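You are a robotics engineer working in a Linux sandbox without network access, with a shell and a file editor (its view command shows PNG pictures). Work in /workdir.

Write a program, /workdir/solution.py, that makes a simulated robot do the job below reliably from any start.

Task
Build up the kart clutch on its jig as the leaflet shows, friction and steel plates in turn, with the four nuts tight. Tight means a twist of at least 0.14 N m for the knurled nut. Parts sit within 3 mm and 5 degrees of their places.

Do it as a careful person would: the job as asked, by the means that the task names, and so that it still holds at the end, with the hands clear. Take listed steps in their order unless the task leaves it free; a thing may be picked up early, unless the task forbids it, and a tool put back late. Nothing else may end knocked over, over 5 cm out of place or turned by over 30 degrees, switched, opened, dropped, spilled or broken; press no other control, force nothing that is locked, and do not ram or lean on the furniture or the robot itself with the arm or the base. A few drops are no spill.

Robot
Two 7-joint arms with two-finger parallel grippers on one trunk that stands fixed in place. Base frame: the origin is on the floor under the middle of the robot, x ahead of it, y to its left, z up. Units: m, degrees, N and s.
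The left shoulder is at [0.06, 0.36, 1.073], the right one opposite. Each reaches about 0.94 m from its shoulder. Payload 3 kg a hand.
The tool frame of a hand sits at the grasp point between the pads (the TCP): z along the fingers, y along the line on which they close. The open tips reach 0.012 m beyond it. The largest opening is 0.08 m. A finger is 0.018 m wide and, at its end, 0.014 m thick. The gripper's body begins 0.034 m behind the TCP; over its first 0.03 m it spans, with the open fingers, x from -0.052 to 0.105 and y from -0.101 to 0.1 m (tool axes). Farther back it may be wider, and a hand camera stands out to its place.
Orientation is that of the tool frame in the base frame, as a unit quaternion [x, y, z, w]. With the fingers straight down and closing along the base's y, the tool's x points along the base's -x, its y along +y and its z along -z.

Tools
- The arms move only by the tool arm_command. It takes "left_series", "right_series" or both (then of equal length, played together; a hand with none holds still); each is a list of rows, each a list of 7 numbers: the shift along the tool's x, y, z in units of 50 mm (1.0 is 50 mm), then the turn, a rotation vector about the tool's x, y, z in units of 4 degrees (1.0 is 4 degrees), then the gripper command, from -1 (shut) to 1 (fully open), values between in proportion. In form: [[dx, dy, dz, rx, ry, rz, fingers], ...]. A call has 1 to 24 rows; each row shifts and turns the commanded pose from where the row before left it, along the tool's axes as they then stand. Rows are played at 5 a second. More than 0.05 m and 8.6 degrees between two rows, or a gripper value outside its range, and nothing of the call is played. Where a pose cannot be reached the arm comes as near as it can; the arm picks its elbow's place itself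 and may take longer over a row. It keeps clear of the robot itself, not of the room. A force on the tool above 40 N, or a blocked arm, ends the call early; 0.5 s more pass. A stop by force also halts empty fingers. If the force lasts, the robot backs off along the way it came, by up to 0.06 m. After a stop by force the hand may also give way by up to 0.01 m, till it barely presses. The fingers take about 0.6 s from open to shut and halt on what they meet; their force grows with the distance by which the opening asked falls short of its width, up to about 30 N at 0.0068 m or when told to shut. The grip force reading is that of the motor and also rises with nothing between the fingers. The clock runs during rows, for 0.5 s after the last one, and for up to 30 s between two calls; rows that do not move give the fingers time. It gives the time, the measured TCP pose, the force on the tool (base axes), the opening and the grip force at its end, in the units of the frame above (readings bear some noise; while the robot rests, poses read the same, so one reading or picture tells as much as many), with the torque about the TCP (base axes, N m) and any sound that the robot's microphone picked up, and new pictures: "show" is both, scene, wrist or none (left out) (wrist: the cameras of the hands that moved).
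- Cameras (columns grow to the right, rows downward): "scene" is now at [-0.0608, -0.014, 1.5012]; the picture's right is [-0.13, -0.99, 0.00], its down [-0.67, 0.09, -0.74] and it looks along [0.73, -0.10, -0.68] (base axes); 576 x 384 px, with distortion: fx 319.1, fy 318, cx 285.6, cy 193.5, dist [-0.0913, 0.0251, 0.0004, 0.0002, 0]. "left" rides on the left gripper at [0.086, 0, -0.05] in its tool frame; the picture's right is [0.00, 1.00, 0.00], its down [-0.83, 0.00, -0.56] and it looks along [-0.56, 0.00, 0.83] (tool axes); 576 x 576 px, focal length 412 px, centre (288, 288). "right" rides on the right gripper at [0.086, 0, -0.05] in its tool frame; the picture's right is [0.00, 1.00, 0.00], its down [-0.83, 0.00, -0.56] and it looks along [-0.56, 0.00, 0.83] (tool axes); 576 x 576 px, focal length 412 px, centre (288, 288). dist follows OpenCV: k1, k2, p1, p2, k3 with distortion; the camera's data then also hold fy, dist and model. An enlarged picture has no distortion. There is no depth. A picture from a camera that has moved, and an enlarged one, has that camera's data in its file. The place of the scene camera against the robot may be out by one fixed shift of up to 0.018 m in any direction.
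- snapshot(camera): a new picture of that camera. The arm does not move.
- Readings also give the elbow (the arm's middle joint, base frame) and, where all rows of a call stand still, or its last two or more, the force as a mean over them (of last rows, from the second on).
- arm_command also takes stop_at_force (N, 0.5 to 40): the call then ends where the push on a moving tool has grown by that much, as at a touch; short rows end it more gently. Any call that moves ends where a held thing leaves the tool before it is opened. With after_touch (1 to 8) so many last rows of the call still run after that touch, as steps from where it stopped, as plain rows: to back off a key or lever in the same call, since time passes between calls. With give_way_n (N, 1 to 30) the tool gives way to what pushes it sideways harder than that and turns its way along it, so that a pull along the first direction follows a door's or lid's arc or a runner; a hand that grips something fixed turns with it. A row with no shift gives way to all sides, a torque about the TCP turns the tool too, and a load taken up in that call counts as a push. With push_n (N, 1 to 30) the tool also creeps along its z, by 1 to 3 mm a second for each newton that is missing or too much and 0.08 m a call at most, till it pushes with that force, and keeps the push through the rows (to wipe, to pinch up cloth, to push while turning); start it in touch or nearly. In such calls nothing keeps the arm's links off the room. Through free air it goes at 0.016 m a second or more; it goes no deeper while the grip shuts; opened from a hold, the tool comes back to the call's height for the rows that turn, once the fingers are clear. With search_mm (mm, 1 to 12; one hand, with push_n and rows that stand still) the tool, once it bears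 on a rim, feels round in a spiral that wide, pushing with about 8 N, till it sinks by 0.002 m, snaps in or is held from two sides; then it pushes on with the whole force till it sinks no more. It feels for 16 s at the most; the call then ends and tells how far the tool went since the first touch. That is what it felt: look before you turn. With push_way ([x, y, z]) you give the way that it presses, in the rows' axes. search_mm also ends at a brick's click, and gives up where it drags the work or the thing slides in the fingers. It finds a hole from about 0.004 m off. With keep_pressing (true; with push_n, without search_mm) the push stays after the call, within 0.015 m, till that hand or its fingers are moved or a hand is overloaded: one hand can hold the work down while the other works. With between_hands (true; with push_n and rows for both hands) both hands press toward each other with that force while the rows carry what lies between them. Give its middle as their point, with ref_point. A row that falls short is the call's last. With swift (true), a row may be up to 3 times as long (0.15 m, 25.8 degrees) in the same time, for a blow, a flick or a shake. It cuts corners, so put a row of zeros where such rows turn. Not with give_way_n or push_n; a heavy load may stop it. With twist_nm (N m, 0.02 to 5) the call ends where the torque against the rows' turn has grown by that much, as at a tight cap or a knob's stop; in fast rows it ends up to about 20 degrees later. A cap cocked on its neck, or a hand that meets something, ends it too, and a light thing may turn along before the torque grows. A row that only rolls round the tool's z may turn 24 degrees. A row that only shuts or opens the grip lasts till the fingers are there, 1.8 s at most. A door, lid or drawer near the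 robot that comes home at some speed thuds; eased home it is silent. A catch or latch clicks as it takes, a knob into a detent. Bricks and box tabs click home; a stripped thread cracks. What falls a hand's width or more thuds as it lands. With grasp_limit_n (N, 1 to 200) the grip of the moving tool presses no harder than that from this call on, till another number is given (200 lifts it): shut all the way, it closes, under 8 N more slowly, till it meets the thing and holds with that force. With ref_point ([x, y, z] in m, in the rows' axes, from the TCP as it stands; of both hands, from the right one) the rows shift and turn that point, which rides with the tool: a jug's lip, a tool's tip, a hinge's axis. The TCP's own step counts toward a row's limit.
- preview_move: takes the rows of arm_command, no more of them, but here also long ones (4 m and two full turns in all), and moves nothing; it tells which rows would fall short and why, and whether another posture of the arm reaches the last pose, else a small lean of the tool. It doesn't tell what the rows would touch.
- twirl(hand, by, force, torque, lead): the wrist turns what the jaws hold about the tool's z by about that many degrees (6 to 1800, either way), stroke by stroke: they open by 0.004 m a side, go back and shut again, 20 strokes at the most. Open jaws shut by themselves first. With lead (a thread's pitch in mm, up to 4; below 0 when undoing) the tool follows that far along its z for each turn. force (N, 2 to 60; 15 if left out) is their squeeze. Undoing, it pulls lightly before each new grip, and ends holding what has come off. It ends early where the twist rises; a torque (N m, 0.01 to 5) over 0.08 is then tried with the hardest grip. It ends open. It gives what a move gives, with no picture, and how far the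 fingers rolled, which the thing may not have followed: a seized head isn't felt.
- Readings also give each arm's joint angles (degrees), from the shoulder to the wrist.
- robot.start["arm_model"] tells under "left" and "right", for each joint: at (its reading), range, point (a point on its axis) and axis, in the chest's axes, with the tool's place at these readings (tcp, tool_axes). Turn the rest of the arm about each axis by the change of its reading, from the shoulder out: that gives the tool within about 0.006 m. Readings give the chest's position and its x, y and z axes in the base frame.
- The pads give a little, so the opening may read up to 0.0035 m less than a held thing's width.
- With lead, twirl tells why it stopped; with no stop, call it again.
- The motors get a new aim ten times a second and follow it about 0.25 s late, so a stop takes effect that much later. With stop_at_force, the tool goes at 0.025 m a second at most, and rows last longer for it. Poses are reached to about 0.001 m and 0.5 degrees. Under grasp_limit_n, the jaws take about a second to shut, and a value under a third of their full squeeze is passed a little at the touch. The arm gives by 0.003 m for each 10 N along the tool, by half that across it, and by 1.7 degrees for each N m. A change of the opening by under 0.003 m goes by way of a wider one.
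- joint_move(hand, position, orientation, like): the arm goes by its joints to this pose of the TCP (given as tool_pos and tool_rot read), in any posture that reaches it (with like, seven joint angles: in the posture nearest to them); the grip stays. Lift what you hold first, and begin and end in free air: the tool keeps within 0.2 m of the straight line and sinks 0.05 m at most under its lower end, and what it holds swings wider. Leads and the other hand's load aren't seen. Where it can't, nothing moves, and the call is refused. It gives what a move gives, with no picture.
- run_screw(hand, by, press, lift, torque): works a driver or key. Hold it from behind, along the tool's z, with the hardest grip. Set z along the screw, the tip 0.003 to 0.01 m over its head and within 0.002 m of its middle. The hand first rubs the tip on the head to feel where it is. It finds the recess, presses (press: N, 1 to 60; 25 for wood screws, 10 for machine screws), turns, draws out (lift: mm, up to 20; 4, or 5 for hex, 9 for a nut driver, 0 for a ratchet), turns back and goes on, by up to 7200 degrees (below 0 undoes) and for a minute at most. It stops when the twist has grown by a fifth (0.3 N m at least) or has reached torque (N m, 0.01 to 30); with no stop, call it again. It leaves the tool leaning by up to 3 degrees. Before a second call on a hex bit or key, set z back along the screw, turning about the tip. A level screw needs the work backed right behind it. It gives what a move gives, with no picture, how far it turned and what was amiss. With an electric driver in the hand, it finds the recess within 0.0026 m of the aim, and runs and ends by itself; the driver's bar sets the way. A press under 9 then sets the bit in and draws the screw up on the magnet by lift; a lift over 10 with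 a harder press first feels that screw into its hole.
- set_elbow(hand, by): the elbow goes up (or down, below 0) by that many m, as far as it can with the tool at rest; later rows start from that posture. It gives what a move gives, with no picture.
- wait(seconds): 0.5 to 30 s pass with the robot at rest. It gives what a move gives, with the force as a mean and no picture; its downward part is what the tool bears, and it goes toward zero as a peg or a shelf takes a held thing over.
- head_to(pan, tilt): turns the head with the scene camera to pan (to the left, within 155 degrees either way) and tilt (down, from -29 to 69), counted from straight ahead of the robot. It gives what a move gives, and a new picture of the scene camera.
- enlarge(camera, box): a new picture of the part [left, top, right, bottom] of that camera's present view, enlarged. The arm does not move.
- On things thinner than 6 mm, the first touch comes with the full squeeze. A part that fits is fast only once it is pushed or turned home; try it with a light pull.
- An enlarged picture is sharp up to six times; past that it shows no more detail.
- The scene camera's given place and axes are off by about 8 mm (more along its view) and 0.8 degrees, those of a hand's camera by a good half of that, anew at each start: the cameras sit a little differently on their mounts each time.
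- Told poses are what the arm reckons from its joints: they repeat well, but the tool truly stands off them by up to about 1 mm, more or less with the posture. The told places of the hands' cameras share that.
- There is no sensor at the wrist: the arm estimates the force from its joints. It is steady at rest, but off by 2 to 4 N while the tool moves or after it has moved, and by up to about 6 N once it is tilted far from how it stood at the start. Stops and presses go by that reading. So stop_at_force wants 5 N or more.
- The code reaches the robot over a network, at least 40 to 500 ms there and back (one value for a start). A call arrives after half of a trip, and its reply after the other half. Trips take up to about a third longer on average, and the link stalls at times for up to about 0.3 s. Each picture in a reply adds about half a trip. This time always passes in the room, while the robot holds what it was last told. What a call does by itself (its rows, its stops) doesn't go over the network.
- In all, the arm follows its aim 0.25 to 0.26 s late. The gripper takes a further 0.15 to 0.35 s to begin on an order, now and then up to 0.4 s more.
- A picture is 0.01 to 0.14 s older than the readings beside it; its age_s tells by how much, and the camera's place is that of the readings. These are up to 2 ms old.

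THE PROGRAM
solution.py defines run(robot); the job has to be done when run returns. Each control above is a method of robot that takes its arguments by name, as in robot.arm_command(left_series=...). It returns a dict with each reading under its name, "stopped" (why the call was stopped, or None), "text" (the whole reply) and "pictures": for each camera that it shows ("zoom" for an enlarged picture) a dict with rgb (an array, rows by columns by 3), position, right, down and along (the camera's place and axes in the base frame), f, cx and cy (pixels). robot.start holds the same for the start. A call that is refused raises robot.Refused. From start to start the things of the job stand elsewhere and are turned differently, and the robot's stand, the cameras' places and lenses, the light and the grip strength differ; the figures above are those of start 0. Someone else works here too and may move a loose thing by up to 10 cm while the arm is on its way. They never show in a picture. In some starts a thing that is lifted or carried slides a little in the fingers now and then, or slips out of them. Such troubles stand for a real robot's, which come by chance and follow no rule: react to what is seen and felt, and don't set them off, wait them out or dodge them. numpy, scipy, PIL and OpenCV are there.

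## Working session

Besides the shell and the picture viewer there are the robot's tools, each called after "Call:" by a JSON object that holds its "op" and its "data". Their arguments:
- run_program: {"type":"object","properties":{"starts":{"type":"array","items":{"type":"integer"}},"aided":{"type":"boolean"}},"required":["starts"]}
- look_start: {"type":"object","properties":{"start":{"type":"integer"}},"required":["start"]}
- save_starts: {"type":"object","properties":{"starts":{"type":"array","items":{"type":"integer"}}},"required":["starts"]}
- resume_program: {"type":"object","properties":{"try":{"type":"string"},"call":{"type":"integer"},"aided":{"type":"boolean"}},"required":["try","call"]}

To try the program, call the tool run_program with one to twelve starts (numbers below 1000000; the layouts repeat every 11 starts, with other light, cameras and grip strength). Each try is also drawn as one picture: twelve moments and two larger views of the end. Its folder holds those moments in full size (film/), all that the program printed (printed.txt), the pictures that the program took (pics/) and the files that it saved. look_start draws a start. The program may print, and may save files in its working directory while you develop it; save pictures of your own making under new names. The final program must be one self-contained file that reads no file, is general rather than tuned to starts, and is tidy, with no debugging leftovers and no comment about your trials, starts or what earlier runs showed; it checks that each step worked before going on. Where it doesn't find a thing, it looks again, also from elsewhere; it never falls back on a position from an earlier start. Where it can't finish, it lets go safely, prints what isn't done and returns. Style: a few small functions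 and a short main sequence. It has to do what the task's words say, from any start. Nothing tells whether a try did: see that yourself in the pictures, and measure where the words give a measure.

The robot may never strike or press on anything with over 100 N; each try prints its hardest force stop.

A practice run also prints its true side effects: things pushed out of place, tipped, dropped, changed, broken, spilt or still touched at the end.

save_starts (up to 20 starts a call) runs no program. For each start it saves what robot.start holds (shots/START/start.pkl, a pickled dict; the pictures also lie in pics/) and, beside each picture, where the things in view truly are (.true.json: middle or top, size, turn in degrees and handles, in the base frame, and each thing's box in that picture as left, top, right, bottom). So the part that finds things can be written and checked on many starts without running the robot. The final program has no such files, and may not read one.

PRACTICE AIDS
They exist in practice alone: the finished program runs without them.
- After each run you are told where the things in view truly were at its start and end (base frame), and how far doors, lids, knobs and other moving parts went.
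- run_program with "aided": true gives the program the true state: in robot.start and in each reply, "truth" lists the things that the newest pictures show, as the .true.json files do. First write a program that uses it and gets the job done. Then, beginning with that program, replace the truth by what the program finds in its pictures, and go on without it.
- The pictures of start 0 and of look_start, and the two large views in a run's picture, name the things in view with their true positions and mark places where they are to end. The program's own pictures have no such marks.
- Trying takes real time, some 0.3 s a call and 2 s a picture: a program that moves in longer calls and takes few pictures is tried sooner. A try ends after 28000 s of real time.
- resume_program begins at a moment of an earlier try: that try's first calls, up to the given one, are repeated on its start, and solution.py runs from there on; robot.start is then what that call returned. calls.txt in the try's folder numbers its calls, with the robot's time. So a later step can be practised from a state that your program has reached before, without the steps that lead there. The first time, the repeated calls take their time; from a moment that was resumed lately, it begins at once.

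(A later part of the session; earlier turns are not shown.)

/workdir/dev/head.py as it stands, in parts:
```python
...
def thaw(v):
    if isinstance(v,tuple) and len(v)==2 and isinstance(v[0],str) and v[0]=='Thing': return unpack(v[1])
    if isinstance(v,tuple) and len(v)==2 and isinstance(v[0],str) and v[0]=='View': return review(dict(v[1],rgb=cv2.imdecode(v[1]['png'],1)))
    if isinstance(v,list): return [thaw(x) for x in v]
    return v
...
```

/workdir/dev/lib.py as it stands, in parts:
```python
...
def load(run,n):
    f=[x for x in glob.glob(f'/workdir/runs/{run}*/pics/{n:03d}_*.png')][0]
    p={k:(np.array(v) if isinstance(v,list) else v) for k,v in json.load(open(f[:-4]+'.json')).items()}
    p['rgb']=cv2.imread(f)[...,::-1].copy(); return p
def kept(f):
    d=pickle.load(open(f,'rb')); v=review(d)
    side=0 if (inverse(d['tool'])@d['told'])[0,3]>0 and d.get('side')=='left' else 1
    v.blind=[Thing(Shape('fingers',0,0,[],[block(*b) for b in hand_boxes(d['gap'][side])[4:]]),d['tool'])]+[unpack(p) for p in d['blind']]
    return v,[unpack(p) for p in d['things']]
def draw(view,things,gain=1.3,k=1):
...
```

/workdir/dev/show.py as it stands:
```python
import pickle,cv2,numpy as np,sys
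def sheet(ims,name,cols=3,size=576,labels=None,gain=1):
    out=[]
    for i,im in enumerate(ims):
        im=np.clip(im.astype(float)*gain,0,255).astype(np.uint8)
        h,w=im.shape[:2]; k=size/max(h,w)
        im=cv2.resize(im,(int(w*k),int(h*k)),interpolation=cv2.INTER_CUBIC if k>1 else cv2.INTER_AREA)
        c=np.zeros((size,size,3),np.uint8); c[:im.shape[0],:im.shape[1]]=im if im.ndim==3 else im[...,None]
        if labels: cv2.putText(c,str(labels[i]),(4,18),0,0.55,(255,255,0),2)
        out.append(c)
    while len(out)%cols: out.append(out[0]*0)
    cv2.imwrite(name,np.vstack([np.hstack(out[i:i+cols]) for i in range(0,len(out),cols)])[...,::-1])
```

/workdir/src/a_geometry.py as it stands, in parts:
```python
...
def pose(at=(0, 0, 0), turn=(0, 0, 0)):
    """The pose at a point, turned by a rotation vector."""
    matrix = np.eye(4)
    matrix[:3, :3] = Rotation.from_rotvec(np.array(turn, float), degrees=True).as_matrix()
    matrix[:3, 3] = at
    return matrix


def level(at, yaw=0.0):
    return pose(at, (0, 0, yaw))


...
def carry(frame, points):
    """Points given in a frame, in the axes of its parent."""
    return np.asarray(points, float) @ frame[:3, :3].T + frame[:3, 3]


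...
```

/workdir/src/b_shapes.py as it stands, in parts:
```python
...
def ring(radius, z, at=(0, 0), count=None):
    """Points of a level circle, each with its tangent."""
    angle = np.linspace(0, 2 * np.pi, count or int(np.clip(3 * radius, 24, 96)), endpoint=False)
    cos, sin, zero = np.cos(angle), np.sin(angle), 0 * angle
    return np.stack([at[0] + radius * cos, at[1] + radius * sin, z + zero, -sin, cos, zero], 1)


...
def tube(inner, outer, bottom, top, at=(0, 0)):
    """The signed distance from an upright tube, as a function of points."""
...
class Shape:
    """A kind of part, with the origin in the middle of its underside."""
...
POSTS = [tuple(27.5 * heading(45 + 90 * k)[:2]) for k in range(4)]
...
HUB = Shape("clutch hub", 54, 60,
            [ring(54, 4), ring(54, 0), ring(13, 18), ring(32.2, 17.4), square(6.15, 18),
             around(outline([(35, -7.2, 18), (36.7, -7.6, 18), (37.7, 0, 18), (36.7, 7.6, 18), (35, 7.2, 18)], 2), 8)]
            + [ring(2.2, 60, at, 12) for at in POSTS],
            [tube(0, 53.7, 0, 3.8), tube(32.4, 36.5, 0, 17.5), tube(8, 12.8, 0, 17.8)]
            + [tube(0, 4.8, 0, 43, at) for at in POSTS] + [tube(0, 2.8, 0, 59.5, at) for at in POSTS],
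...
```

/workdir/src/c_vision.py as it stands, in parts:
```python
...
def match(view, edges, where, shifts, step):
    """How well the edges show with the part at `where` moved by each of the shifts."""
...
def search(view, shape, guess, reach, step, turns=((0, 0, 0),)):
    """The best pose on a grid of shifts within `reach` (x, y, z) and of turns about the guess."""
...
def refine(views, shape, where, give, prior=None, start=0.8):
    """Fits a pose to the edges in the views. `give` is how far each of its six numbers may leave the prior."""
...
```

View /workdir/start0/pics/000_scene.png

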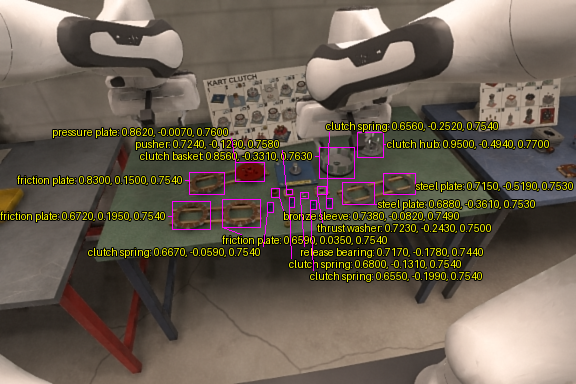

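```bash
cd /workdir && for s in 15 18; do echo "== $s"; grep -n -B6 -A8 "left the tool" runs/020_start$s/printed.txt | cut -c1-330 | head -60; done; ls runs/020_start15 | head -50; ls runs/020_start15/film; sed -n 55,70p runs/020_start15/calls.txt | cut -c1-250
```

```text
== 15
10-[55 131s w254] lowered [ 0.14 -0.08  0.22] [ 1.5 -0.4 -0.8]
11-[59 135s w261] seat bronze sleeve [ 834.98 -169.77  761.85] yaw 0.0 tilt 0.2 q 0.75 [ 0.07 -0.03 -0.32] [0.75, 0.75] True T[835, -170, 762, 780] y-132.0 t0
12-[59 135s w261] CK 1
13-[59 135s w261] PICK clutch basket right lean 0 merit 24.07 yaws -39 -22
14-[61 139s w267] hover clutch basket [ 846.56 -317.08  740.17] yaw -61.4 tilt 0.0 q 0.75 [ 0.8  -0.87 -0.  ] T[847, -317, 740, 787] y-107.0 t0
15-[64 145s w273] shut 5.8 42.9 [-0.65 -0.15 -0.37] [ 2.3 -0.1 -0.2]
16:Looking again, as the right arm was stopped in row 1 (right hand): the held thing left the tool; the commanded pose is now the measured one.
17-[66 148s w277] SETBACK
18-[69 152s w283] seat clutch basket [ 834.88 -169.65  762.1 ] yaw 0.4 tilt 0.5 q 0.22 [-0.03  0.08 -0.07] [0.22, 0.27] False T[835, -332, 740, 787] y-106.0 t0
19-[71 155s w289] seat clutch basket [ 834.97 -169.65  761.99] yaw -0.0 tilt 0.2 q 0.16 [ 0.06  0.08 -0.17] [0.16, 0.21] False T[835, -332, 740, 787] y-106.0 t0
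20-[77 166s w336] survey 20 [(' plate', 671, -533, 0.71), (' plate', 880, 45, 0.7), (' plate', 663, -374, 0.68), (' plate', 722, 57, 0.66), ('basket', 834, -332, 0.65), ('ed nut', 601, -275, 0.79), (' plate', 697, 215, 0.63), ('ch hub', 831, -514, 0.62), ('ed nut', 591, -48, 0.76), ('earing', 712, -185, 0.73), ('washer', 720, -2
21-[77 166s w336] PICK clutch basket right lean 0 merit 24.07 yaws -40 -22
22-[79 200s w421] hover clutch basket [ 835.02 -331.63  740.17] yaw -62.1 tilt 0.0 q 0.75 [ 1.06  0.12 -0.  ] T[835, -332, 740, 787] y-106.0 t0
23-[82 210s w552] shut 5.8 42.8 [ 0.53 -0.25 -0.17] [ 1.6 -0.2  0. ]
24-[85 216s w565] in hand clutch basket [ 835.93 -169.84  811.11] yaw -45.0 tilt 0.7 q 0.52 [ 0.36 -0.07 -0.49] [ 0.27  0.13 -0.03] T[835, -171, 810, 858] y-90.0 t0
25-[87 221s w574] lowered [ 0.27 -0.24 -0.5 ] [-0.1 -0.8 -4.8]
26-[91 227s w583] seat clutch basket [ 835.3  -169.65  762.44] yaw -0.2 tilt 0.3 q 0.75 [0.39 0.08 0.27] [0.75, 0.74] True T[835, -170, 762, 809] y-90.0 t0
27-[91 227s w583] CK 2
28-[91 227s w584] PICK thrust washer right lean 7 merit 20.56 yaws -15 15
29-[93 232s w589] hover thrust washer [ 720.05 -239.85  749.17] yaw -15.0 tilt 0.0 q 0.83 [ 0.19 -0.25  0.  ] T[720, -240, 749, 752] y-90.0 t0
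30-[96 240s w600] shut 34.0 43.3 [-0.1  -0.29  0.93] [ 0.1 -2.   2.7]
31:Looking again, as the right arm was stopped in row 4 (right hand): the held thing left the tool; the commanded pose is now the measured one.
32-[97 242s w603] SETBACK
33-[100 246s w609] seat thrust washer [ 834.93 -169.67  780.11] yaw 0.0 tilt 0.2 q 0.24 [ 0.01  0.06 -0.05] [0.24, 0.32] False T[702, -263, 740, 756] y-50.0 t21
34-[102 250s w615] seat thrust washer [ 835.12 -169.72  785.92] yaw 0.0 tilt 0.4 q 0.31 [0.21 0.01 5.75] [0.22, 0.31] True T[702, -263, 740, 756] y-50.0 t21
35-[108 262s w652] survey 20 [(' plate', 671, -533, 0.71), (' plate', 663, -374, 0.69), ('washer', 701, -262, 0.83), (' plate', 879, 46, 0.68), (' plate', 722, 58, 0.65), ('ed nut', 601, -275, 0.8), (' plate', 697, 216, 0.62), ('ch hub', 831, -514, 0.62), ('ed nut', 590, -47, 0.76), ('earing', 713, -185, 0.71), ('ed nut', 597, -
36-[108 262s w652] PICK thrust washer right lean 4 merit 18.28 yaws 45 15
37-[110 289s w676] hover thrust washer [ 699.73 -264.39  749.17] yaw 45.0 tilt 0.0 q 0.54 [-1.01 -2.56 -0.  ] T[702, -263, 740, 756] y-50.0 t21
38-[113 297s w684] shut 34.0 42.9 [-0.03 -0.01 -0.06] [-0.4 -2.1  0.2]
39-[116 302s w693] in hand thrust washer [ 835.59 -170.45  818.9 ] yaw 15.2 tilt 9.7 q 0.50 [-0.13  0.14 -0.87] [ 2.72 -9.29 -0.02] T[838, -170, 810, 827] y-87.0 t21
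40:Looking again, as the right arm was stopped in row 2 (right hand): the held thing left the tool; the commanded pose is now the measured one.
41-[118 308s w703] SETBACK
42-[122 314s w711] seat thrust washer [ 834.96 -169.82  780.19] yaw 0.0 tilt 0.3 q 0.25 [ 0.05 -0.09  0.02] [0.25, 0.31] False T[690, -230, 739, 755] y-73.0 t17
43-[124 318s w716] seat thrust washer [ 835.18 -169.85  785.74] yaw 0.0 tilt 0.4 q 0.32 [ 0.27 -0.12  5.58] [0.22, 0.32] True T[690, -230, 739, 755] y-73.0 t17
44-[130 330s w761] survey 20 [('washer', 688, -229, 0.89), (' plate', 671, -533, 0.71), (' plate', 663, -374, 0.69), (' plate', 880, 46, 0.68), (' plate', 722, 58, 0.64), ('ed nut', 601, -275, 0.79), (' plate', 697, 216, 0.62), ('ed nut', 591, -47, 0.76), ('ch hub', 831, -514, 0.61), ('earing', 712, -185, 0.72), ('ed nut', 597, 
45-[130 330s w761] PICK thrust washer right lean 10 merit 11.58 yaws 0 15
46-[132 364s w793] hover thrust washer [ 685.78 -229.98  749.17] yaw -0.0 tilt 0.0 q 0.52 [-2.11 -1.02 -0.  ] T[690, -230, 739, 755] y-73.0 t17
47-[135 373s w800] shut 0.0 32.8 [-0.16  0.18 -0.45] [ 1.2  1.2 -1.5]
48-Looking again, as the fingers missed the thrust washer.
== 18
17-[65 129s w287] seat bronze sleeve [ 834.95 -170.78  763.74] yaw -0.1 tilt 0.2 q 0.75 [ 0.04  0.08 -0.16] [0.75, 0.75] True T[835, -170, 762, 780] y-68.0 t0
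18-[65 129s w287] CK 1
19-[65 129s w287] PICK clutch basket right lean 0 merit 23.73 yaws -80 -23
20-[67 133s w293] hover clutch basket [ 889.08 -363.71  741.9 ] yaw -102.0 tilt 0.0 q 0.70 [-1.04 -0.39  0.  ] T[889, -363, 740, 787] y-103.0 t0
21-[68 136s w296] line up [ 0.04 -0.7  -0.2 ]
22-[72 142s w318] shut 5.7 31.9 [ 0.14 -0.5  -0.5 ] [0.7 0.4 0. ]
23:Looking again, as the right arm was stopped in row 1 (right hand): the held thing left the tool; the commanded pose is now the measured one.
24-[74 149s w495] SETBACK
25-[77 154s w502] seat clutch basket [ 834.9  -170.88  763.97] yaw -0.2 tilt 0.1 q 0.22 [-0.01 -0.02  0.07] [0.22, 0.23] False T[879, -365, 740, 787] y-103.0 t0
26-[79 157s w509] seat clutch basket [ 834.95 -170.89  763.72] yaw -0.2 tilt 0.3 q 0.14 [ 0.04 -0.03 -0.18] [0.14, 0.21] False T[879, -365, 740, 787] y-103.0 t0
27-[85 168s w562] survey 20 [(' plate', 661, -415, 0.72), (' plate', 656, 52, 0.72), (' plate', 670, 211, 0.69), (' plate', 844, -16, 0.66), (' plate', 722, -562, 0.66), ('ed nut', 604, -132, 0.79), ('ch hub', 878, -526, 0.64), ('basket', 879, -365, 0.62), ('ed nut', 613, -204, 0.76), ('ed nut', 627, -293, 0.74), ('washer', 721,
28-[85 168s w562] PICK clutch basket right lean 0 merit 23.73 yaws -81 -23
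29-[87 203s w591] hover clutch basket [ 878.41 -365.67  741.9 ] yaw -104.0 tilt 0.0 q 0.70 [-1.06 -0.66  0.  ] T[879, -365, 740, 787] y-103.0 t0
30-[90 210s w599] shut 5.7 32.7 [-0.15 -0.23  0.6 ] [-0.3  0.2 -0.2]
31-[93 215s w612] in hand clutch basket [ 835.04 -170.58  812.22] yaw -44.4 tilt 1.1 q 0.64 [-0.26 -0.41 -0.32] [ 0.96 -0.03  0.76] T[835, -171, 810, 858] y-45.0 t0
32-[95 220s w620] lowered [ 0.39 -0.34  0.07] [ 0.5  0.2 -2.7]
33-[99 224s w627] seat clutch basket [ 835.2  -171.64  764.41] yaw -0.2 tilt 0.4 q 0.76 [ 0.29 -0.79  0.5 ] [0.62, 0.76] True T[836, -171, 762, 809] y-46.0 t0
34-[99 224s w627] CK 2
35-[99 224s w627] PICK thrust washer right lean 7 merit 20.69 yaws 0 15
36-[101 228s w633] hover thrust washer [ 719.9  -292.89  750.9 ] yaw 0.0 tilt 0.0 q 0.83 [-1.01 -1.28 -0.  ] T[720, -292, 749, 752] y-113.0 t0
37-[104 236s w641] shut 34.3 32.1 [-0.71 -0.31  0.29] [ 1.2 -0.3 -1.4]
38:Looking again, as the right arm was stopped in row 4 (right hand): the held thing left the tool; the commanded pose is now the measured one.
39-[106 239s w645] SETBACK
40-[109 242s w652] seat thrust washer [ 834.91 -170.81  782.08] yaw -0.1 tilt 0.1 q 0.25 [0.   0.05 0.18] [0.25, 0.33] False T[744, -212, 740, 743] y177.0 t0
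41-[111 246s w656] seat thrust washer [ 834.91 -170.85  781.8 ] yaw -0.1 tilt 0.3 q 0.25 [ 0.    0.01 -0.1 ] [0.25, 0.32] False T[744, -212, 740, 743] y177.0 t0
42-[117 256s w701] survey 20 [(' plate', 661, -415, 0.72), (' plate', 657, 51, 0.71), (' plate', 670, 211, 0.69), (' plate', 844, -16, 0.66), (' plate', 722, -563, 0.65), ('ed nut', 605, -133, 0.79), ('ch hub', 878, -526, 0.64), ('ed nut', 613, -204, 0.76), ('ed nut', 627, -293, 0.74), (' plate', 828, 143, 0.58), ('ed nut', 632,
43-[117 256s w702] PICK thrust washer right lean 18 merit 17.04 yaws 15 75
44-[119 290s w732] hover thrust washer [ 736.82 -214.68  750.9 ] yaw 15.0 tilt 0.0 q 0.56 [-2.36 -3.09 -0.  ] T[744, -212, 740, 743] y177.0 t0
45-[122 298s w740] shut 0.0 24.9 [ 0.15 -0.04 -0.2 ] [ 0.  -0.2 -0.7]
46-Looking again, as the fingers missed the thrust washer.
calls.txt
ck_0.pkl
ck_1.pkl
ck_2.pkl
film
film.png
k0047_001.jpg
k0047_001.pkl
k0053_002.jpg
k0053_002.pkl
k0059_003.jpg
k0059_003.pkl
k0061_004.jpg
k0061_004.pkl
k0069_005.jpg
k0069_005.pkl
k0071_006.jpg
k0071_006.pkl
k0079_007.jpg
k0079_007.pkl
k0085_008.jpg
k0085_008.pkl
k0091_009.jpg
k0091_009.pkl
k0093_010.jpg
k0093_010.pkl
k0100_011.jpg
k0100_011.pkl
k0102_012.jpg
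k0102_012.pkl
k0110_013.jpg
k0110_013.pkl
k0116_014.jpg
k0116_014.pkl
k0122_015.jpg
k0122_015.pkl
k0124_016.jpg
k0124_016.pkl
k0132_017.jpg
k0132_017.pkl
k0140_018.jpg
k0140_018.pkl
k0142_019.jpg
k0142_019.pkl
k0150_020.jpg
k0150_020.pkl
k0160_021.jpg
k0160_021.pkl
k0162_022.jpg
k0162_022.pkl
00_0s.png
01_22s.png
02_49s.png
03_71s.png
04_115s.png
05_147s.png
06_200s.png
07_250s.png
08_322s.png
09_429s.png
10_561s.png
11_627s.png
55 130.7 s arm_command
56 132.4 s arm_command
57 133.7 s arm_command
58 135.0 s arm_command
59 135.3 s enlarge
60 138.7 s arm_command
61 138.9 s enlarge
62 141.8 s arm_command
63 143.9 s arm_command
64 145.3 s arm_command
65 146.8 s arm_command
66 147.8 s arm_command
67 148.9 s arm_command
68 151.5 s arm_command
69 151.8 s enlarge
70 155.3 s arm_command
```

```bash
cd /workdir && for d in runs/019* runs/020*; do echo -n "$(basename $d) "; grep -h -E "\] (jig|calibration right)" $d/printed.txt | sed 's/\[[0-9]* [0-9]*s w[0-9]*\] //' | tr '\n' ' ' | cut -c1-250; echo; done; python3 dev/brief.py 019 | cut -c1-250
```

```text
019_start1 calibration right [-0.54 -3.25  6.35] [-0.14  0.13  0.  ] [ 776.1  -169.98  750.11] -0.1 [0.1  0.09 0.07 0.15 0.04] jig [ 835.06 -170.22  739.42] -0.1 0.61 [ 835.1  -170.08  739.61] 

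019_start3 calibration right [ 2.23 -0.91  2.31] [-0.01 -0.35 -0.02] [ 775.35 -169.65  749.72] 0.02 [0.04 0.07 0.04 0.04 0.05] jig [ 834.44 -169.62  738.97] 0.02 0.61 [ 834.35 -169.63  739.22] 

019_start7 calibration right [ 4.11 -2.3  -2.38] [-0.42  0.03 -0.33] [ 775.04 -170.75  749.89] 0.16 [0.1  0.11 0.03 0.16 0.06] jig [ 834.14 -170.67  739.16] 0.17 0.57 [ 834.04 -170.58  739.39] 

019_start9 calibration right [2.36 0.55 7.65] [0.06 0.45 0.54] [ 776.   -170.01  751.09] -0.03 [0.03 0.06 0.05 0.06 0.04] jig [ 834.79 -169.94  740.26] -0.03 0.73 [ 835.   -170.04  740.59] 

020_start11 calibration right [ 0.32 -0.03 12.  ] [ 0.15 -0.04  0.07] [ 775.7  -169.07  749.64] 0.06 [0.06 0.05 0.06 0.15 0.09] jig [ 834.53 -168.97  739.  ] 0.06 0.68 [ 834.7  -169.    739.14] 

020_start12 calibration right [-5.35 -6.32  4.26] [ 0.16 -0.11  0.07] [ 776.65 -171.02  750.8 ] 0.09 [0.05 0.06 0.07 0.1  0.1 ] jig [ 835.56 -171.12  740.29] 0.09 0.6 [ 835.65 -170.93  740.3 ] 

020_start13 calibration right [ 2.83 -1.55  3.11] [-0.24  0.2  -0.52] [ 775.56 -169.83  751.61] 0.1 [0.06 0.11 0.06 0.08 0.09] jig [ 834.51 -170.03  741.08] 0.1 0.69 [ 834.56 -169.73  741.11] 

020_start14 calibration right [ 1.45  1.11 -0.59] [-0.38  0.08 -0.34] [ 775.48 -170.97  750.61] 0.22 [0.1  0.13 0.04 0.16 0.09] jig [ 834.46 -171.04  739.91] 0.22 0.7 [ 834.48 -170.75  740.11] 

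020_start15 calibration right [-7.14 -0.1   5.2 ] [-0.04  0.1   0.22] [ 775.97 -169.78  750.67] 0.02 [0.05 0.14 0.11 0.06 0.04 0.13 0.07 0.06] jig [ 834.91 -169.73  740.16] 0.02 0.75 [ 834.97 -169.77  740.17] 

020_start16 calibration right [ 1.63 -4.95 -1.43] [-0.01  0.15  0.25] [ 776.24 -170.44  751.04] -0.11 [0.06 0.07 0.05 0.06 0.07] jig [ 835.1  -170.47  740.36] -0.11 0.65 [ 835.24 -170.55  740.54] 

020_start17 calibration right [-0.48  3.26 -8.71] [ 0.07 -0.07  0.66] [ 777.1  -170.26  751.74] -0.19 [0.13 0.12 0.04 0.16 0.07] jig [ 835.81 -170.47  741.08] -0.2 0.51 [ 836.1  -170.46  741.24] 

020_start18 calibration right [  0.63   4.09 -11.59] [ 0.52 -0.39  0.21] [ 775.96 -170.82  752.4 ] -0.06 [0.09 0.06 0.05 0.1  0.11] jig [ 834.91 -170.86  741.8 ] -0.06 0.73 [ 834.96 -170.88  741.9 ] 

020_start19 calibration right [-0.94  2.    5.98] [0.45 0.01 0.37] [ 775.74 -169.91  751.08] -0.01 [0.03 0.08 0.05 0.07 0.08] jig [ 834.48 -170.07  740.58] -0.01 0.69 [ 834.74 -169.92  740.58] 

020_start20 calibration right [-1.03  4.4  -5.97] [ 0.46 -0.07  0.46] [ 776.56 -170.12  750.98] -0.13 [0.08 0.05 0.07 0.16 0.09] jig [ 835.53 -170.21  740.34] -0.13 0.76 [ 835.56 -170.25  740.48] 

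020_start21 calibration right [-3.63  1.72  1.36] [-0.04  0.3  -0.09] [ 775.57 -169.77  749.86] 0.16 [0.03 0.06 0.05 0.06 0.05] jig [ 834.25 -169.64  739.14] 0.16 0.63 [ 834.57 -169.61  739.36] 

020_start24 calibration right [-1.61  5.75 -1.12] [ 0.38  0.08 -0.13] [ 776.63 -169.54  750.4 ] 0.06 [0.08 0.07 0.03 0.12 0.06] jig [ 835.37 -169.67  739.69] 0.06 0.73 [ 835.63 -169.48  739.9 ] 

== 019_start1
140 friction plate r 21 h0.60 gap54.3 i0.64 dz-0.06 t0.3 LOW(0.03,0.16,0.46) F2.9 <<the friction plate slipped out of the fingers; looking again>> TEXT: [-4.2, 41.8] | heard: thud, thud, thud, thud S19
194 steel plate r 7 h0.66 gap51.0 i0.56 dz-0.53 t0.1 lu LOW(-0.37,-0.33,-0.53) F-1. s0.73 dz-0.28 t0.3 S19 TEXT:row 4: the arm is stretched; short by 0.007 m <<the right arm fell short; looking again>> S19 S19 TEXT:row 4: the arm is stretched; short 
== 019_start3
62 bronze sleeve r 7 h0.62 gap23.8 i0.63 dz0.22 t0.0 LOW(-0.09,0.01,18.56) F-0.1 i0.64 dz-0.41 t0.4 LOW(0.13,-0.09,-0.25) F-0.8 s0.66 dz-0.54 t0.3
82 basket r 0 h0.67 gap5.9 i0.58 dz-4.12 t0.8 LOW(-0.42,-0.26,0.36) F-5.6 s0.64 dz0.25 t0.4
110 hub r 18 h0.60 gap64.4 i0.54 dz-6.56 t0.3 LOW(-0.43,0.35,-0.04) F-1.1 s0.54 dz-0.59 t0.1
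261 pressure plate l 21 h0.52 [3.17, -2.19, 0.0] gap33.1 i0.55 dz1.13 t0.3 LOW(0.44,-0.27,1.01) F0.6
277 pressure plate r 7 h0.62 [0.45, 6.99, -0.0] gap33.5 i0.56 dz-0.17 t0.1 lu lu LOW(-0.38,0.39,-0.27) F-0.8 s0.55 dz-0.47 t0.1
356 nut r 12 h0.66 gap20.7 i0.68 dz-0.28 t0.6 LOW(-0.18,0.15,-0.47) F0.4 {2028FTF} {2104TTT} s0.59 dz0.82 t0.2
456 nut r 10 h0.63 gap20.2 i0.69 dz0.51 t1.2 LOW(0.45,0.03,0.14) F2.1 {2072FFF} {2167TTT} s0.62 dz-0.18 t0.4
514 nut r 0 h0.68 gap20.2 i0.60 dz0.2 t1.0 LOW(-0.06,-0.28,0.51) F0.8 {2143FFF} {2386TTT} s0.66 dz-0.53 t0.5
DONE
== 019_start7
48 bronze sleeve r 7 h0.66 gap24.0 i0.65 dz-0.51 t0.7 LOW(0.78,-0.1,27.1) F1.1 i0.63 dz0.29 t0.6 LOW(0.24,-0.12,-0.08) F1.6 s0.64 dz0.02 t0.4
82 thrust washer r 7 h0.74 gap34.3 i0.68 dz1.15 t0.5 LOW(-0.01,0.11,10.35) F1.1 i0.68 dz-0.24 t1.3 LOW(0.04,-0.21,10.35) F2.6 SEA(-0.56,0.19,-0.15) F2. s0.65 dz-0.08 t0.1
421 nut r 0 h0.60 gap20.5 i0.62 dz-0.35 t0.2 LOW(0.42,0.05,2.06) F1.1 i0.61 dz0.66 t0.6 lu LOW(0.16,0.21,0.22) F1.2 {2103TTT} s0.59 dz-0.95 t0.6
464 nut r 10 h0.66 gap20.5 i0.67 dz0.8 t1.0 LOW(-0.08,-1.09,0.23) F1.7 {2070TFF} {2169FTT} s0.60 dz0.31 t0.7
522 nut r 0 h0.61 gap20.5 i0.59 dz0.09 t1.3 LOW(0.18,-0.,-0.09) F3.9 {2144FFT} {2399TTT} s0.64 dz-0.1 t1.0
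DONE
== 019_start9
250 pressure plate r -35 h0.77 gap33.6 i0.36 dz0.61 t0.6 LOW(0.22,-0.13,0.51) F3.5
348 nut r 12 h0.74 gap20.3 i0.83 dz0.22 t0.3 LOW(0.09,0.5,0.53) F2.1 {2026FTF} {2099TTT} s0.66 dz1.06 t0.3
412 nut r 0 h0.78 lu lu gap20.3 i0.75 dz0.09 t0.9 LOW(0.5,0.02,3.69) F-0.5 i0.78 dz-0.21 t0.1 LOW(0.1,0.45,0.08) F3. {2102TFT} s0.74 dz-1.09 t1.1
457 nut r 10 h0.80 lu gap20.6 i0.78 dz0.07 t1.0 LOW(0.49,0.15,-0.11) F0.5 {2011TFF} {2103TTF} s0.69 dz-0.1 t0.1
517 nut r 0 h0.77 gap20.3 i0.70 dz-0.02 t0.7 LOW(0.28,0.03,0.09) F1.3 {2143FFT} {2396TTT} s0.78 dz-0.36 t1.2
DONE
```

```bash
cd /workdir && cat > dev/nutstat.py <<'E'
import glob,re,sys
for f in sorted(glob.glob('/workdir/runs/019*/printed.txt')+glob.glob('/workdir/runs/020*/printed.txt')):
    out=[];nut=False;k=0
    for l in open(f):
        m=re.match(r'\[(\d+) (\d+)s w\d+\] (.*)',l)
        if not m: continue
        t=m.group(3); v=re.findall(r'\[([^\]]*)\]',t)
        if t.startswith('PICK'):
            nut='nut' in t
            if nut: out.append('\n   L'+t.split()[5]+' y'+t.split()[-1]); k=0
        elif nut and t.startswith('in hand'): out.append('at '+','.join(v[0].split()[:2])+' d('+','.join(v[1].split())+')')
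        elif nut and t.startswith('lowered'): out.append('LOW('+','.join(v[0].split())+') F('+','.join(v[1].split())+')')
    print(f.split('/')[-2],' '.join(out))
E
python3 dev/nutstat.py | cut -c1-220
```

```text
019_start1 
019_start3 
   L12 y0 at 854.98,-149.67 d(0.02,0.3,-0.28) LOW(-0.18,0.15,-0.47) F(-0.1,-0.2,0.4) 
   L0 y-2 at 814.42,-188.78 d(0.06,0.15,0.32) LOW(-0.04,0.25,-0.08) F(-0.6,0.3,-0.4) 
   L10 y42 at 852.41,-190.85 d(-0.28,0.38,0.51) LOW(0.45,0.03,0.14) F(-0.1,-1.5,2.1) 
   L0 y42 at 815.55,-150.29 d(-0.13,0.19,0.2) LOW(-0.06,-0.28,0.51) F(-0.6,-0.7,0.8)
019_start7 
   L12 y1 at 854.5,-150.44 d(0.03,0.3,-0.1) LOW(0.3,0.37,-0.78) F(1.4,-0.3,2.3) 
   L0 y-1 at 813.75,-189.7 d(0.,0.22,-0.35) LOW(0.42,0.05,2.06) F(-1.,-1.1,1.1) at 814.23,-190. d(0.,0.2,0.66) LOW(0.16,0.21,0.22) F(-0.4,-0.4,1.2) 
   L10 y44 at 853.11,-189.62 d(-0.19,0.25,0.8) LOW(-0.08,-1.09,0.23) F(-0.5,0.5,1.7) 
   L0 y44 at 814.94,-150.37 d(-0.28,0.35,0.09) LOW(0.18,-0.,-0.09) F(1.,0.2,3.9)
019_start9 
   L12 y0 at 854.29,-150.87 d(0.04,0.16,0.22) LOW(0.09,0.5,0.53) F(0.2,0.4,2.1) 
   L0 y0 at 815.04,-188.92 d(0.08,0.11,0.09) LOW(0.5,0.02,3.69) F(0.6,-1.7,-0.5) at 815.02,-189.12 d(0.06,0.02,-0.21) LOW(0.1,0.45,0.08) F(1.,-0.6,3.) 
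   L10 y44 at 852.17,-190.6 d(-0.05,0.08,0.07) LOW(0.49,0.15,-0.11) F(1.1,-2.5,0.5) 
   L0 y43 at 815.69,-149.78 d(-0.06,0.13,-0.02) LOW(0.28,0.03,0.09) F(1.5,0.5,1.3)
020_start11 
020_start12 
   L12 y15 at 855.,-152.86 d(0.13,-0.35,0.27) LOW(0.19,0.16,0.08) F(0.2,0.,2.5) 
   L0 y-1 at 815.55,-189.94 d(0.04,-0.47,0.14) LOW(0.3,0.22,3.24) F(-1.,0.2,1.6) at 815.85,-190.45 d(0.03,-0.17,-0.29) LOW(-0.53,0.71,0.16) F(0.,-0.8,2.1) 
   L10 y43 at 853.82,-191.69 d(0.25,-0.25,0.26) LOW(-0.17,0.72,0.27) F(0.6,0.1,2.5) 
   L0 y42 at 817.57,-150.11 d(0.36,-0.36,0.46) LOW(0.3,0.19,-0.33) F(-1.3,0.8,1.7)
020_start13 
   L12 y0 at 853.72,-149.44 d(0.02,0.26,0.25) LOW(0.36,0.1,0.56) F(1.4,1.4,-0.2) 
   L0 y-2 at 814.87,-188.97 d(0.05,0.39,0.19) LOW(0.47,0.31,-0.09) F(1.9,1.5,-1.1) 
   L10 y42 at 853.12,-189.48 d(-0.3,0.39,1.28) LOW(0.23,-0.13,0.9) F(2.4,2.1,1.2) 
   L0 y42 at 816.09,-149.5 d(-0.23,0.36,0.95) LOW(-0.12,-0.06,0.76) F(1.8,1.9,0.5)
020_start14 
   L10 y1 at 853.71,-151.27 d(-0.02,-0.37,-0.08) LOW(0.14,0.28,-0.06) F(-1.4,-0.7,0.1) 
   L0 y-1 at 814.57,-190.37 d(0.03,-0.27,0.28) LOW(0.62,-0.37,3.48) F(-0.2,0.1,-0.8) at 815.01,-191.06 d(-0.01,-0.,-0.59) LOW(0.07,1.07,-0.51) F(-1.9,2.1,-0.5) 
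   L10 y44 at 852.8,-190.13 d(0.,-0.02,0.34) LOW(-0.19,-0.04,0.55) F(-1.,-1.2,-1.8) 
   L0 y44 at 815.49,-151.46 d(-0.02,0.06,0.28) LOW(0.38,-0.13,3.08) F(-0.7,-0.7,0.) at 815.38,-151.67 d(-0.05,0.09,-0.31) LOW(-0.01,0.47,-0.32) F(-0.9,-0.6,0.9)
020_start15 
020_start16 
   L12 y15 at 854.58,-151.1 d(0.02,-0.15,0.11) LOW(0.02,0.3,-0.29) F(-0.8,-1.2,4.2) 
   L0 y-1 at 815.5,-188.69 d(0.05,-0.08,0.17) LOW(0.22,0.22,0.28) F(-1.9,-1.3,2.6) 
   L10 y43 at 854.56,-191.29 d(0.15,-0.17,0.47) LOW(0.18,0.24,0.28) F(-1.7,-1.1,3.8) 
   L0 y42 at 817.34,-149.16 d(0.16,-0.14,-0.59) LOW(-0.44,0.34,-0.99) F(-0.8,1.5,-0.5)
020_start17 
020_start18 
020_start19 
   L12 y0 at 854.85,-151.33 d(0.02,0.04,0.3) LOW(0.29,0.45,0.51) F(0.3,-1.2,1.2) 
   L0 y0 at 814.82,-190.05 d(0.06,-0.06,0.02) LOW(-0.32,-0.09,3.03) F(0.6,-0.9,-0.4) at 815.41,-189.64 d(0.,0.25,0.48) LOW(-0.27,-0.22,3.41) F(0.,-0.3,-0.7) 
   L0 y0 at 815.29,-189.34 d(0.02,0.08,-0.04) LOW(0.18,-0.65,3.06) F(0.8,-0.2,0.2) at 815.89,-189.4 d(0.02,-0.03,0.08) LOW(-0.62,0.68,0.14) F(0.9,0.2,-0.2) 
   L10 y45 at 854.92,-188.71 d(-0.26,0.28,0.15) LOW(1.01,-0.22,2.88) F(0.2,-1.,3.) at 853.73,-189.6 d(-0.02,0.06,-0.19) LOW(0.23,-0.15,1.9) F(-0.7,-0.6,1.4) 
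   L-21 y15 
   L-21 y15 
   L-21 y15 
   L-21 y15 
   L-21 y15 
   L-21 y15
020_start20 
   L12 y15 at 855.91,-150.98 d(0.08,-0.16,0.12) LOW(0.33,0.21,0.03) F(-1.6,0.,0.9) 
   L0 y0 at 816.98,-189.81 d(0.05,-0.34,0.39) LOW(0.42,-0.03,3.2) F(-0.1,-0.5,-0.9) at 816.45,-189.74 d(0.03,0.15,0.29) LOW(0.59,0.,3.48) F(-0.8,-0.8,-1.6) 
   L0 y0 at 816.42,-189.58 d(0.06,-0.28,0.68) LOW(-0.2,0.33,0.47) F(-1.4,0.1,-0.1) 
   L10 y45 at 856.13,-191.21 d(0.29,-0.25,-0.34) LOW(-0.17,0.29,-0.13) F(-1.,-1.6,0.3) 
   L-35 y-60 
   L7 y-30
020_start21 
   L12 y1 at 853.69,-148.42 d(-0.02,0.41,0.1) LOW(-0.4,0.05,0.01) F(1.6,-2.2,3.2) 
   L0 y-1 at 814.45,-187.95 d(0.01,0.4,0.1) LOW(-0.02,-0.45,0.02) F(1.8,-2.,2.1) 
   L10 y42 at 852.67,-189.76 d(-0.32,0.34,0.17) LOW(0.16,-0.23,0.18) F(3.1,-3.4,3.5) 
   L0 y42 at 816.42,-149.49 d(-0.27,0.31,0.12) LOW(-0.19,-0.26,0.03) F(0.2,-1.6,2.6)
020_start24 
   L12 y15 at 855.41,-150.04 d(0.,0.05,-0.06) LOW(0.17,0.13,-0.34) F(0.5,1.6,0.4) 
   L0 y-1 at 815.76,-187.94 d(0.06,-0.02,0.21) LOW(0.06,-0.12,0.02) F(3.2,2.,0.5) 
   L10 y43 at 853.89,-189.36 d(0.15,-0.13,0.32) LOW(0.25,-0.34,0.43) F(2.5,-0.9,1.6) 
   L0 y43 at 816.86,-149.67 d(0.24,-0.2,-0.56) LOW(0.47,0.28,-0.76) F(3.7,-0.3,2.9)
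```

```bash
cd /workdir && cat > dev/stud.py <<'E'
import re
exec(open('/workdir/dev/lib.py').read())
STUD=Shape("stud",3,10,[ring(2.2,0,count=24)],[tube(0,2.8,-15,-0.6)],rods=[(0,0,3,-7,-1.5)])
ims=[];labs=[]
for d in sorted(glob.glob('/workdir/runs/019*')+glob.glob('/workdir/runs/020*')):
    lines=open(d+'/printed.txt').read().split('\n'); ck=None
    for i,l in enumerate(lines):
        m=re.match(r'\[(\d+) (\d+)s w\d+\] (.*)',l)
        if not m: continue
        t=m.group(3)
        if t.startswith('CK'): ck=t.split()[1]
        if t.startswith('in hand knurled'):
            st=pickle.load(open(f'{d}/ck_{ck}.pkl','rb'))['bench']; built=thaw(st['built']); hub=[x for x in built if x.shape is HUB][0]
            f=glob.glob(f'{d}/k{int(m.group(1)):04d}_*.pkl')[0]; v,(nut,)=kept(f)
            posts=[carry(hub.pose,(*p,60)) for p in POSTS]; p=min(posts,key=lambda p:np.linalg.norm(p[:2]-nut.pose[:2,3])); p[2]=st['z']+103
            v.blind+=[nut]
            g=level(p); s=search(v,STUD,g,(2,2,0),0.25); r=refine([v],STUD,s,(2,2,0,0,0,0),start=0.5)
            low=[x for x in lines[i+1:i+5] if 'lowered' in x]; low=np.array(re.findall(r'\[([^\]]*)\]',low[0])[1].split(),float) if low else np.zeros(3)
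            e=r.pose[:3,3]-p
            print(d[-7:],ck,'stud-est',e[:2].round(2),'q',round(r.score,2),'low',low,'rel',(low[:2]-e[:2]).round(2),round(np.linalg.norm(low[:2]-e[:2]),2),'MISS' if low[2]>1.5 else '')
            if len(ims)<12 and (low[2]>1.5 or len(ims)<3): ims.append(draw(v,[nut,r])); labs.append(d[-7:])
sheet(ims,'/workdir/tmp/a.png',4,480,labs)
E
python3 dev/stud.py
```

```text
_start3 16 stud-est [-1.15  0.18] q 0.55 low [-0.18  0.15 -0.47] rel [ 0.97 -0.03] 0.97 
_start3 17 stud-est [-1.11  1.  ] q 0.68 low [-0.04  0.25 -0.08] rel [ 1.07 -0.75] 1.3 
_start3 18 stud-est [-0.53  0.16] q 0.62 low [0.45 0.03 0.14] rel [ 0.98 -0.13] 0.99 
_start3 19 stud-est [-0.19  0.5 ] q 0.7 low [-0.06 -0.28  0.51] rel [ 0.13 -0.78] 0.79 
_start7 16 stud-est [-0.62  0.01] q 0.67 low [ 0.3   0.37 -0.78] rel [0.92 0.36] 0.99 
_start7 17 stud-est [-1.12  0.87] q 0.72 low [0.42 0.05 2.06] rel [ 1.54 -0.82] 1.75 MISS
_start7 17 stud-est [-0.5   0.94] q 0.73 low [0.16 0.21 0.22] rel [ 0.66 -0.73] 0.99 
_start7 18 stud-est [-1.13 -1.28] q 0.57 low [-0.08 -1.09  0.23] rel [1.05 0.19] 1.07 
_start7 19 stud-est [0.47 0.19] q 0.72 low [ 0.18 -0.   -0.09] rel [-0.29 -0.19] 0.35 
_start9 16 stud-est [-0.27  0.11] q 0.71 low [0.09 0.5  0.53] rel [0.36 0.39] 0.53 
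_start9 17 stud-est [-0.44  1.09] q 0.81 low [0.5  0.02 3.69] rel [ 0.94 -1.07] 1.42 MISS
_start9 17 stud-est [-0.61  0.69] q 0.85 low [0.1  0.45 0.08] rel [ 0.71 -0.24] 0.75 
_start9 18 stud-est [-0.37 -0.62] q 0.7 low [ 0.49  0.15 -0.11] rel [0.86 0.77] 1.15 
_start9 19 stud-est [1.01 0.54] q 0.76 low [0.28 0.03 0.09] rel [-0.73 -0.51] 0.89 
start12 16 stud-est [-0.4  -0.56] q 0.72 low [0.19 0.16 0.08] rel [0.59 0.72] 0.93 
start12 17 stud-est [-0.8  1.1] q 0.72 low [0.3  0.22 3.24] rel [ 1.1  -0.88] 1.41 MISS
start12 17 stud-est [-0.65  0.88] q 0.75 low [-0.53  0.71  0.16] rel [ 0.12 -0.17] 0.21 
start12 18 stud-est [-0.31  0.36] q 0.66 low [-0.17  0.72  0.27] rel [0.14 0.36] 0.39 
start12 19 stud-est [-0.12 -0.11] q 0.64 low [ 0.3   0.19 -0.33] rel [0.42 0.3 ] 0.52 
start13 16 stud-est [ 0.1  -0.31] q 0.75 low [0.36 0.1  0.56] rel [0.26 0.41] 0.49 
start13 17 stud-est [-0.31  0.59] q 0.79 low [ 0.47  0.31 -0.09] rel [ 0.78 -0.28] 0.82 
start13 18 stud-est [0.33 0.08] q 0.69 low [ 0.23 -0.13  0.9 ] rel [-0.1  -0.21] 0.24 
start13 19 stud-est [0.28 0.11] q 0.71 low [-0.12 -0.06  0.76] rel [-0.4  -0.17] 0.44 
start14 16 stud-est [-0.72 -0.27] q 0.72 low [ 0.14  0.28 -0.06] rel [0.86 0.55] 1.01 
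start14 17 stud-est [-0.8   1.07] q 0.74 low [ 0.62 -0.37  3.48] rel [ 1.42 -1.44] 2.02 MISS
start14 17 stud-est [-1.28  1.24] q 0.73 low [ 0.07  1.07 -0.51] rel [ 1.35 -0.17] 1.36 
start14 18 stud-est [-0.27 -0.22] q 0.67 low [-0.19 -0.04  0.55] rel [0.08 0.18] 0.2 
start14 19 stud-est [0.51 0.7 ] q 0.75 low [ 0.38 -0.13  3.08] rel [-0.13 -0.83] 0.84 MISS
start14 19 stud-est [-0.11  0.28] q 0.75 low [-0.01  0.47 -0.32] rel [0.1  0.19] 0.21 
start16 16 stud-est [-1.01 -0.23] q 0.73 low [ 0.02  0.3  -0.29] rel [1.03 0.53] 1.16 
start16 17 stud-est [-0.37  0.63] q 0.8 low [0.22 0.22 0.28] rel [ 0.59 -0.41] 0.72 
start16 18 stud-est [-0.2  -0.14] q 0.69 low [0.18 0.24 0.28] rel [0.38 0.38] 0.54 
start16 19 stud-est [-0.64 -0.17] q 0.73 low [-0.44  0.34 -0.99] rel [0.2  0.51] 0.55 
start19 16 stud-est [-0.44  0.33] q 0.72 low [0.29 0.45 0.51] rel [0.73 0.12] 0.74 
start19 17 stud-est [-1.57  1.16] q 0.71 low [-0.32 -0.09  3.03] rel [ 1.25 -1.25] 1.76 MISS
start19 17 stud-est [-1.04  1.63] q 0.74 low [-0.27 -0.22  3.41] rel [ 0.77 -1.85] 2.0 MISS
start19 17 stud-est [-0.94  0.73] q 0.71 low [ 0.18 -0.65  3.06] rel [ 1.12 -1.38] 1.78 MISS
start19 17 stud-est [-0.88  0.72] q 0.71 low [-0.62  0.68  0.14] rel [ 0.26 -0.04] 0.27 
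start19 18 stud-est [-0.99 -0.25] q 0.6 low [ 1.01 -0.22  2.88] rel [2.   0.03] 2.0 MISS
start19 18 stud-est [-1.2  -0.36] q 0.61 low [ 0.23 -0.15  1.9 ] rel [1.43 0.21] 1.45 MISS
start20 16 stud-est [-0.11  0.29] q 0.79 low [0.33 0.21 0.03] rel [ 0.44 -0.08] 0.45 
start20 17 stud-est [-1.45  1.31] q 0.74 low [ 0.42 -0.03  3.2 ] rel [ 1.87 -1.34] 2.3 MISS
start20 17 stud-est [-1.09  1.47] q 0.75 low [0.59 0.   3.48] rel [ 1.68 -1.47] 2.24 MISS
start20 17 stud-est [-0.74  0.31] q 0.76 low [-0.2   0.33  0.47] rel [0.54 0.02] 0.54 
start20 18 stud-est [-1.03 -0.33] q 0.69 low [-0.17  0.29 -0.13] rel [0.86 0.62] 1.06 
start21 16 stud-est [ 0.14 -0.21] q 0.63 low [-0.4   0.05  0.01] rel [-0.54  0.26] 0.6 
start21 17 stud-est [-0.58  0.98] q 0.75 low [-0.02 -0.45  0.02] rel [ 0.56 -1.43] 1.54 
start21 18 stud-est [ 0.06 -0.01] q 0.54 low [ 0.16 -0.23  0.18] rel [ 0.1  -0.22] 0.24 
start21 19 stud-est [-0.51  0.01] q 0.69 low [-0.19 -0.26  0.03] rel [ 0.32 -0.27] 0.42 
start24 16 stud-est [-0.57 -0.3 ] q 0.73 low [ 0.17  0.13 -0.34] rel [0.74 0.43] 0.85 
start24 17 stud-est [-0.33  0.46] q 0.76 low [ 0.06 -0.12  0.02] rel [ 0.39 -0.58] 0.7 
start24 18 stud-est [ 0.13 -0.48] q 0.67 low [ 0.25 -0.34  0.43] rel [0.12 0.14] 0.18 
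start24 19 stud-est [0.55 0.04] q 0.75 low [ 0.47  0.28 -0.76] rel [-0.08  0.24] 0.25 
```

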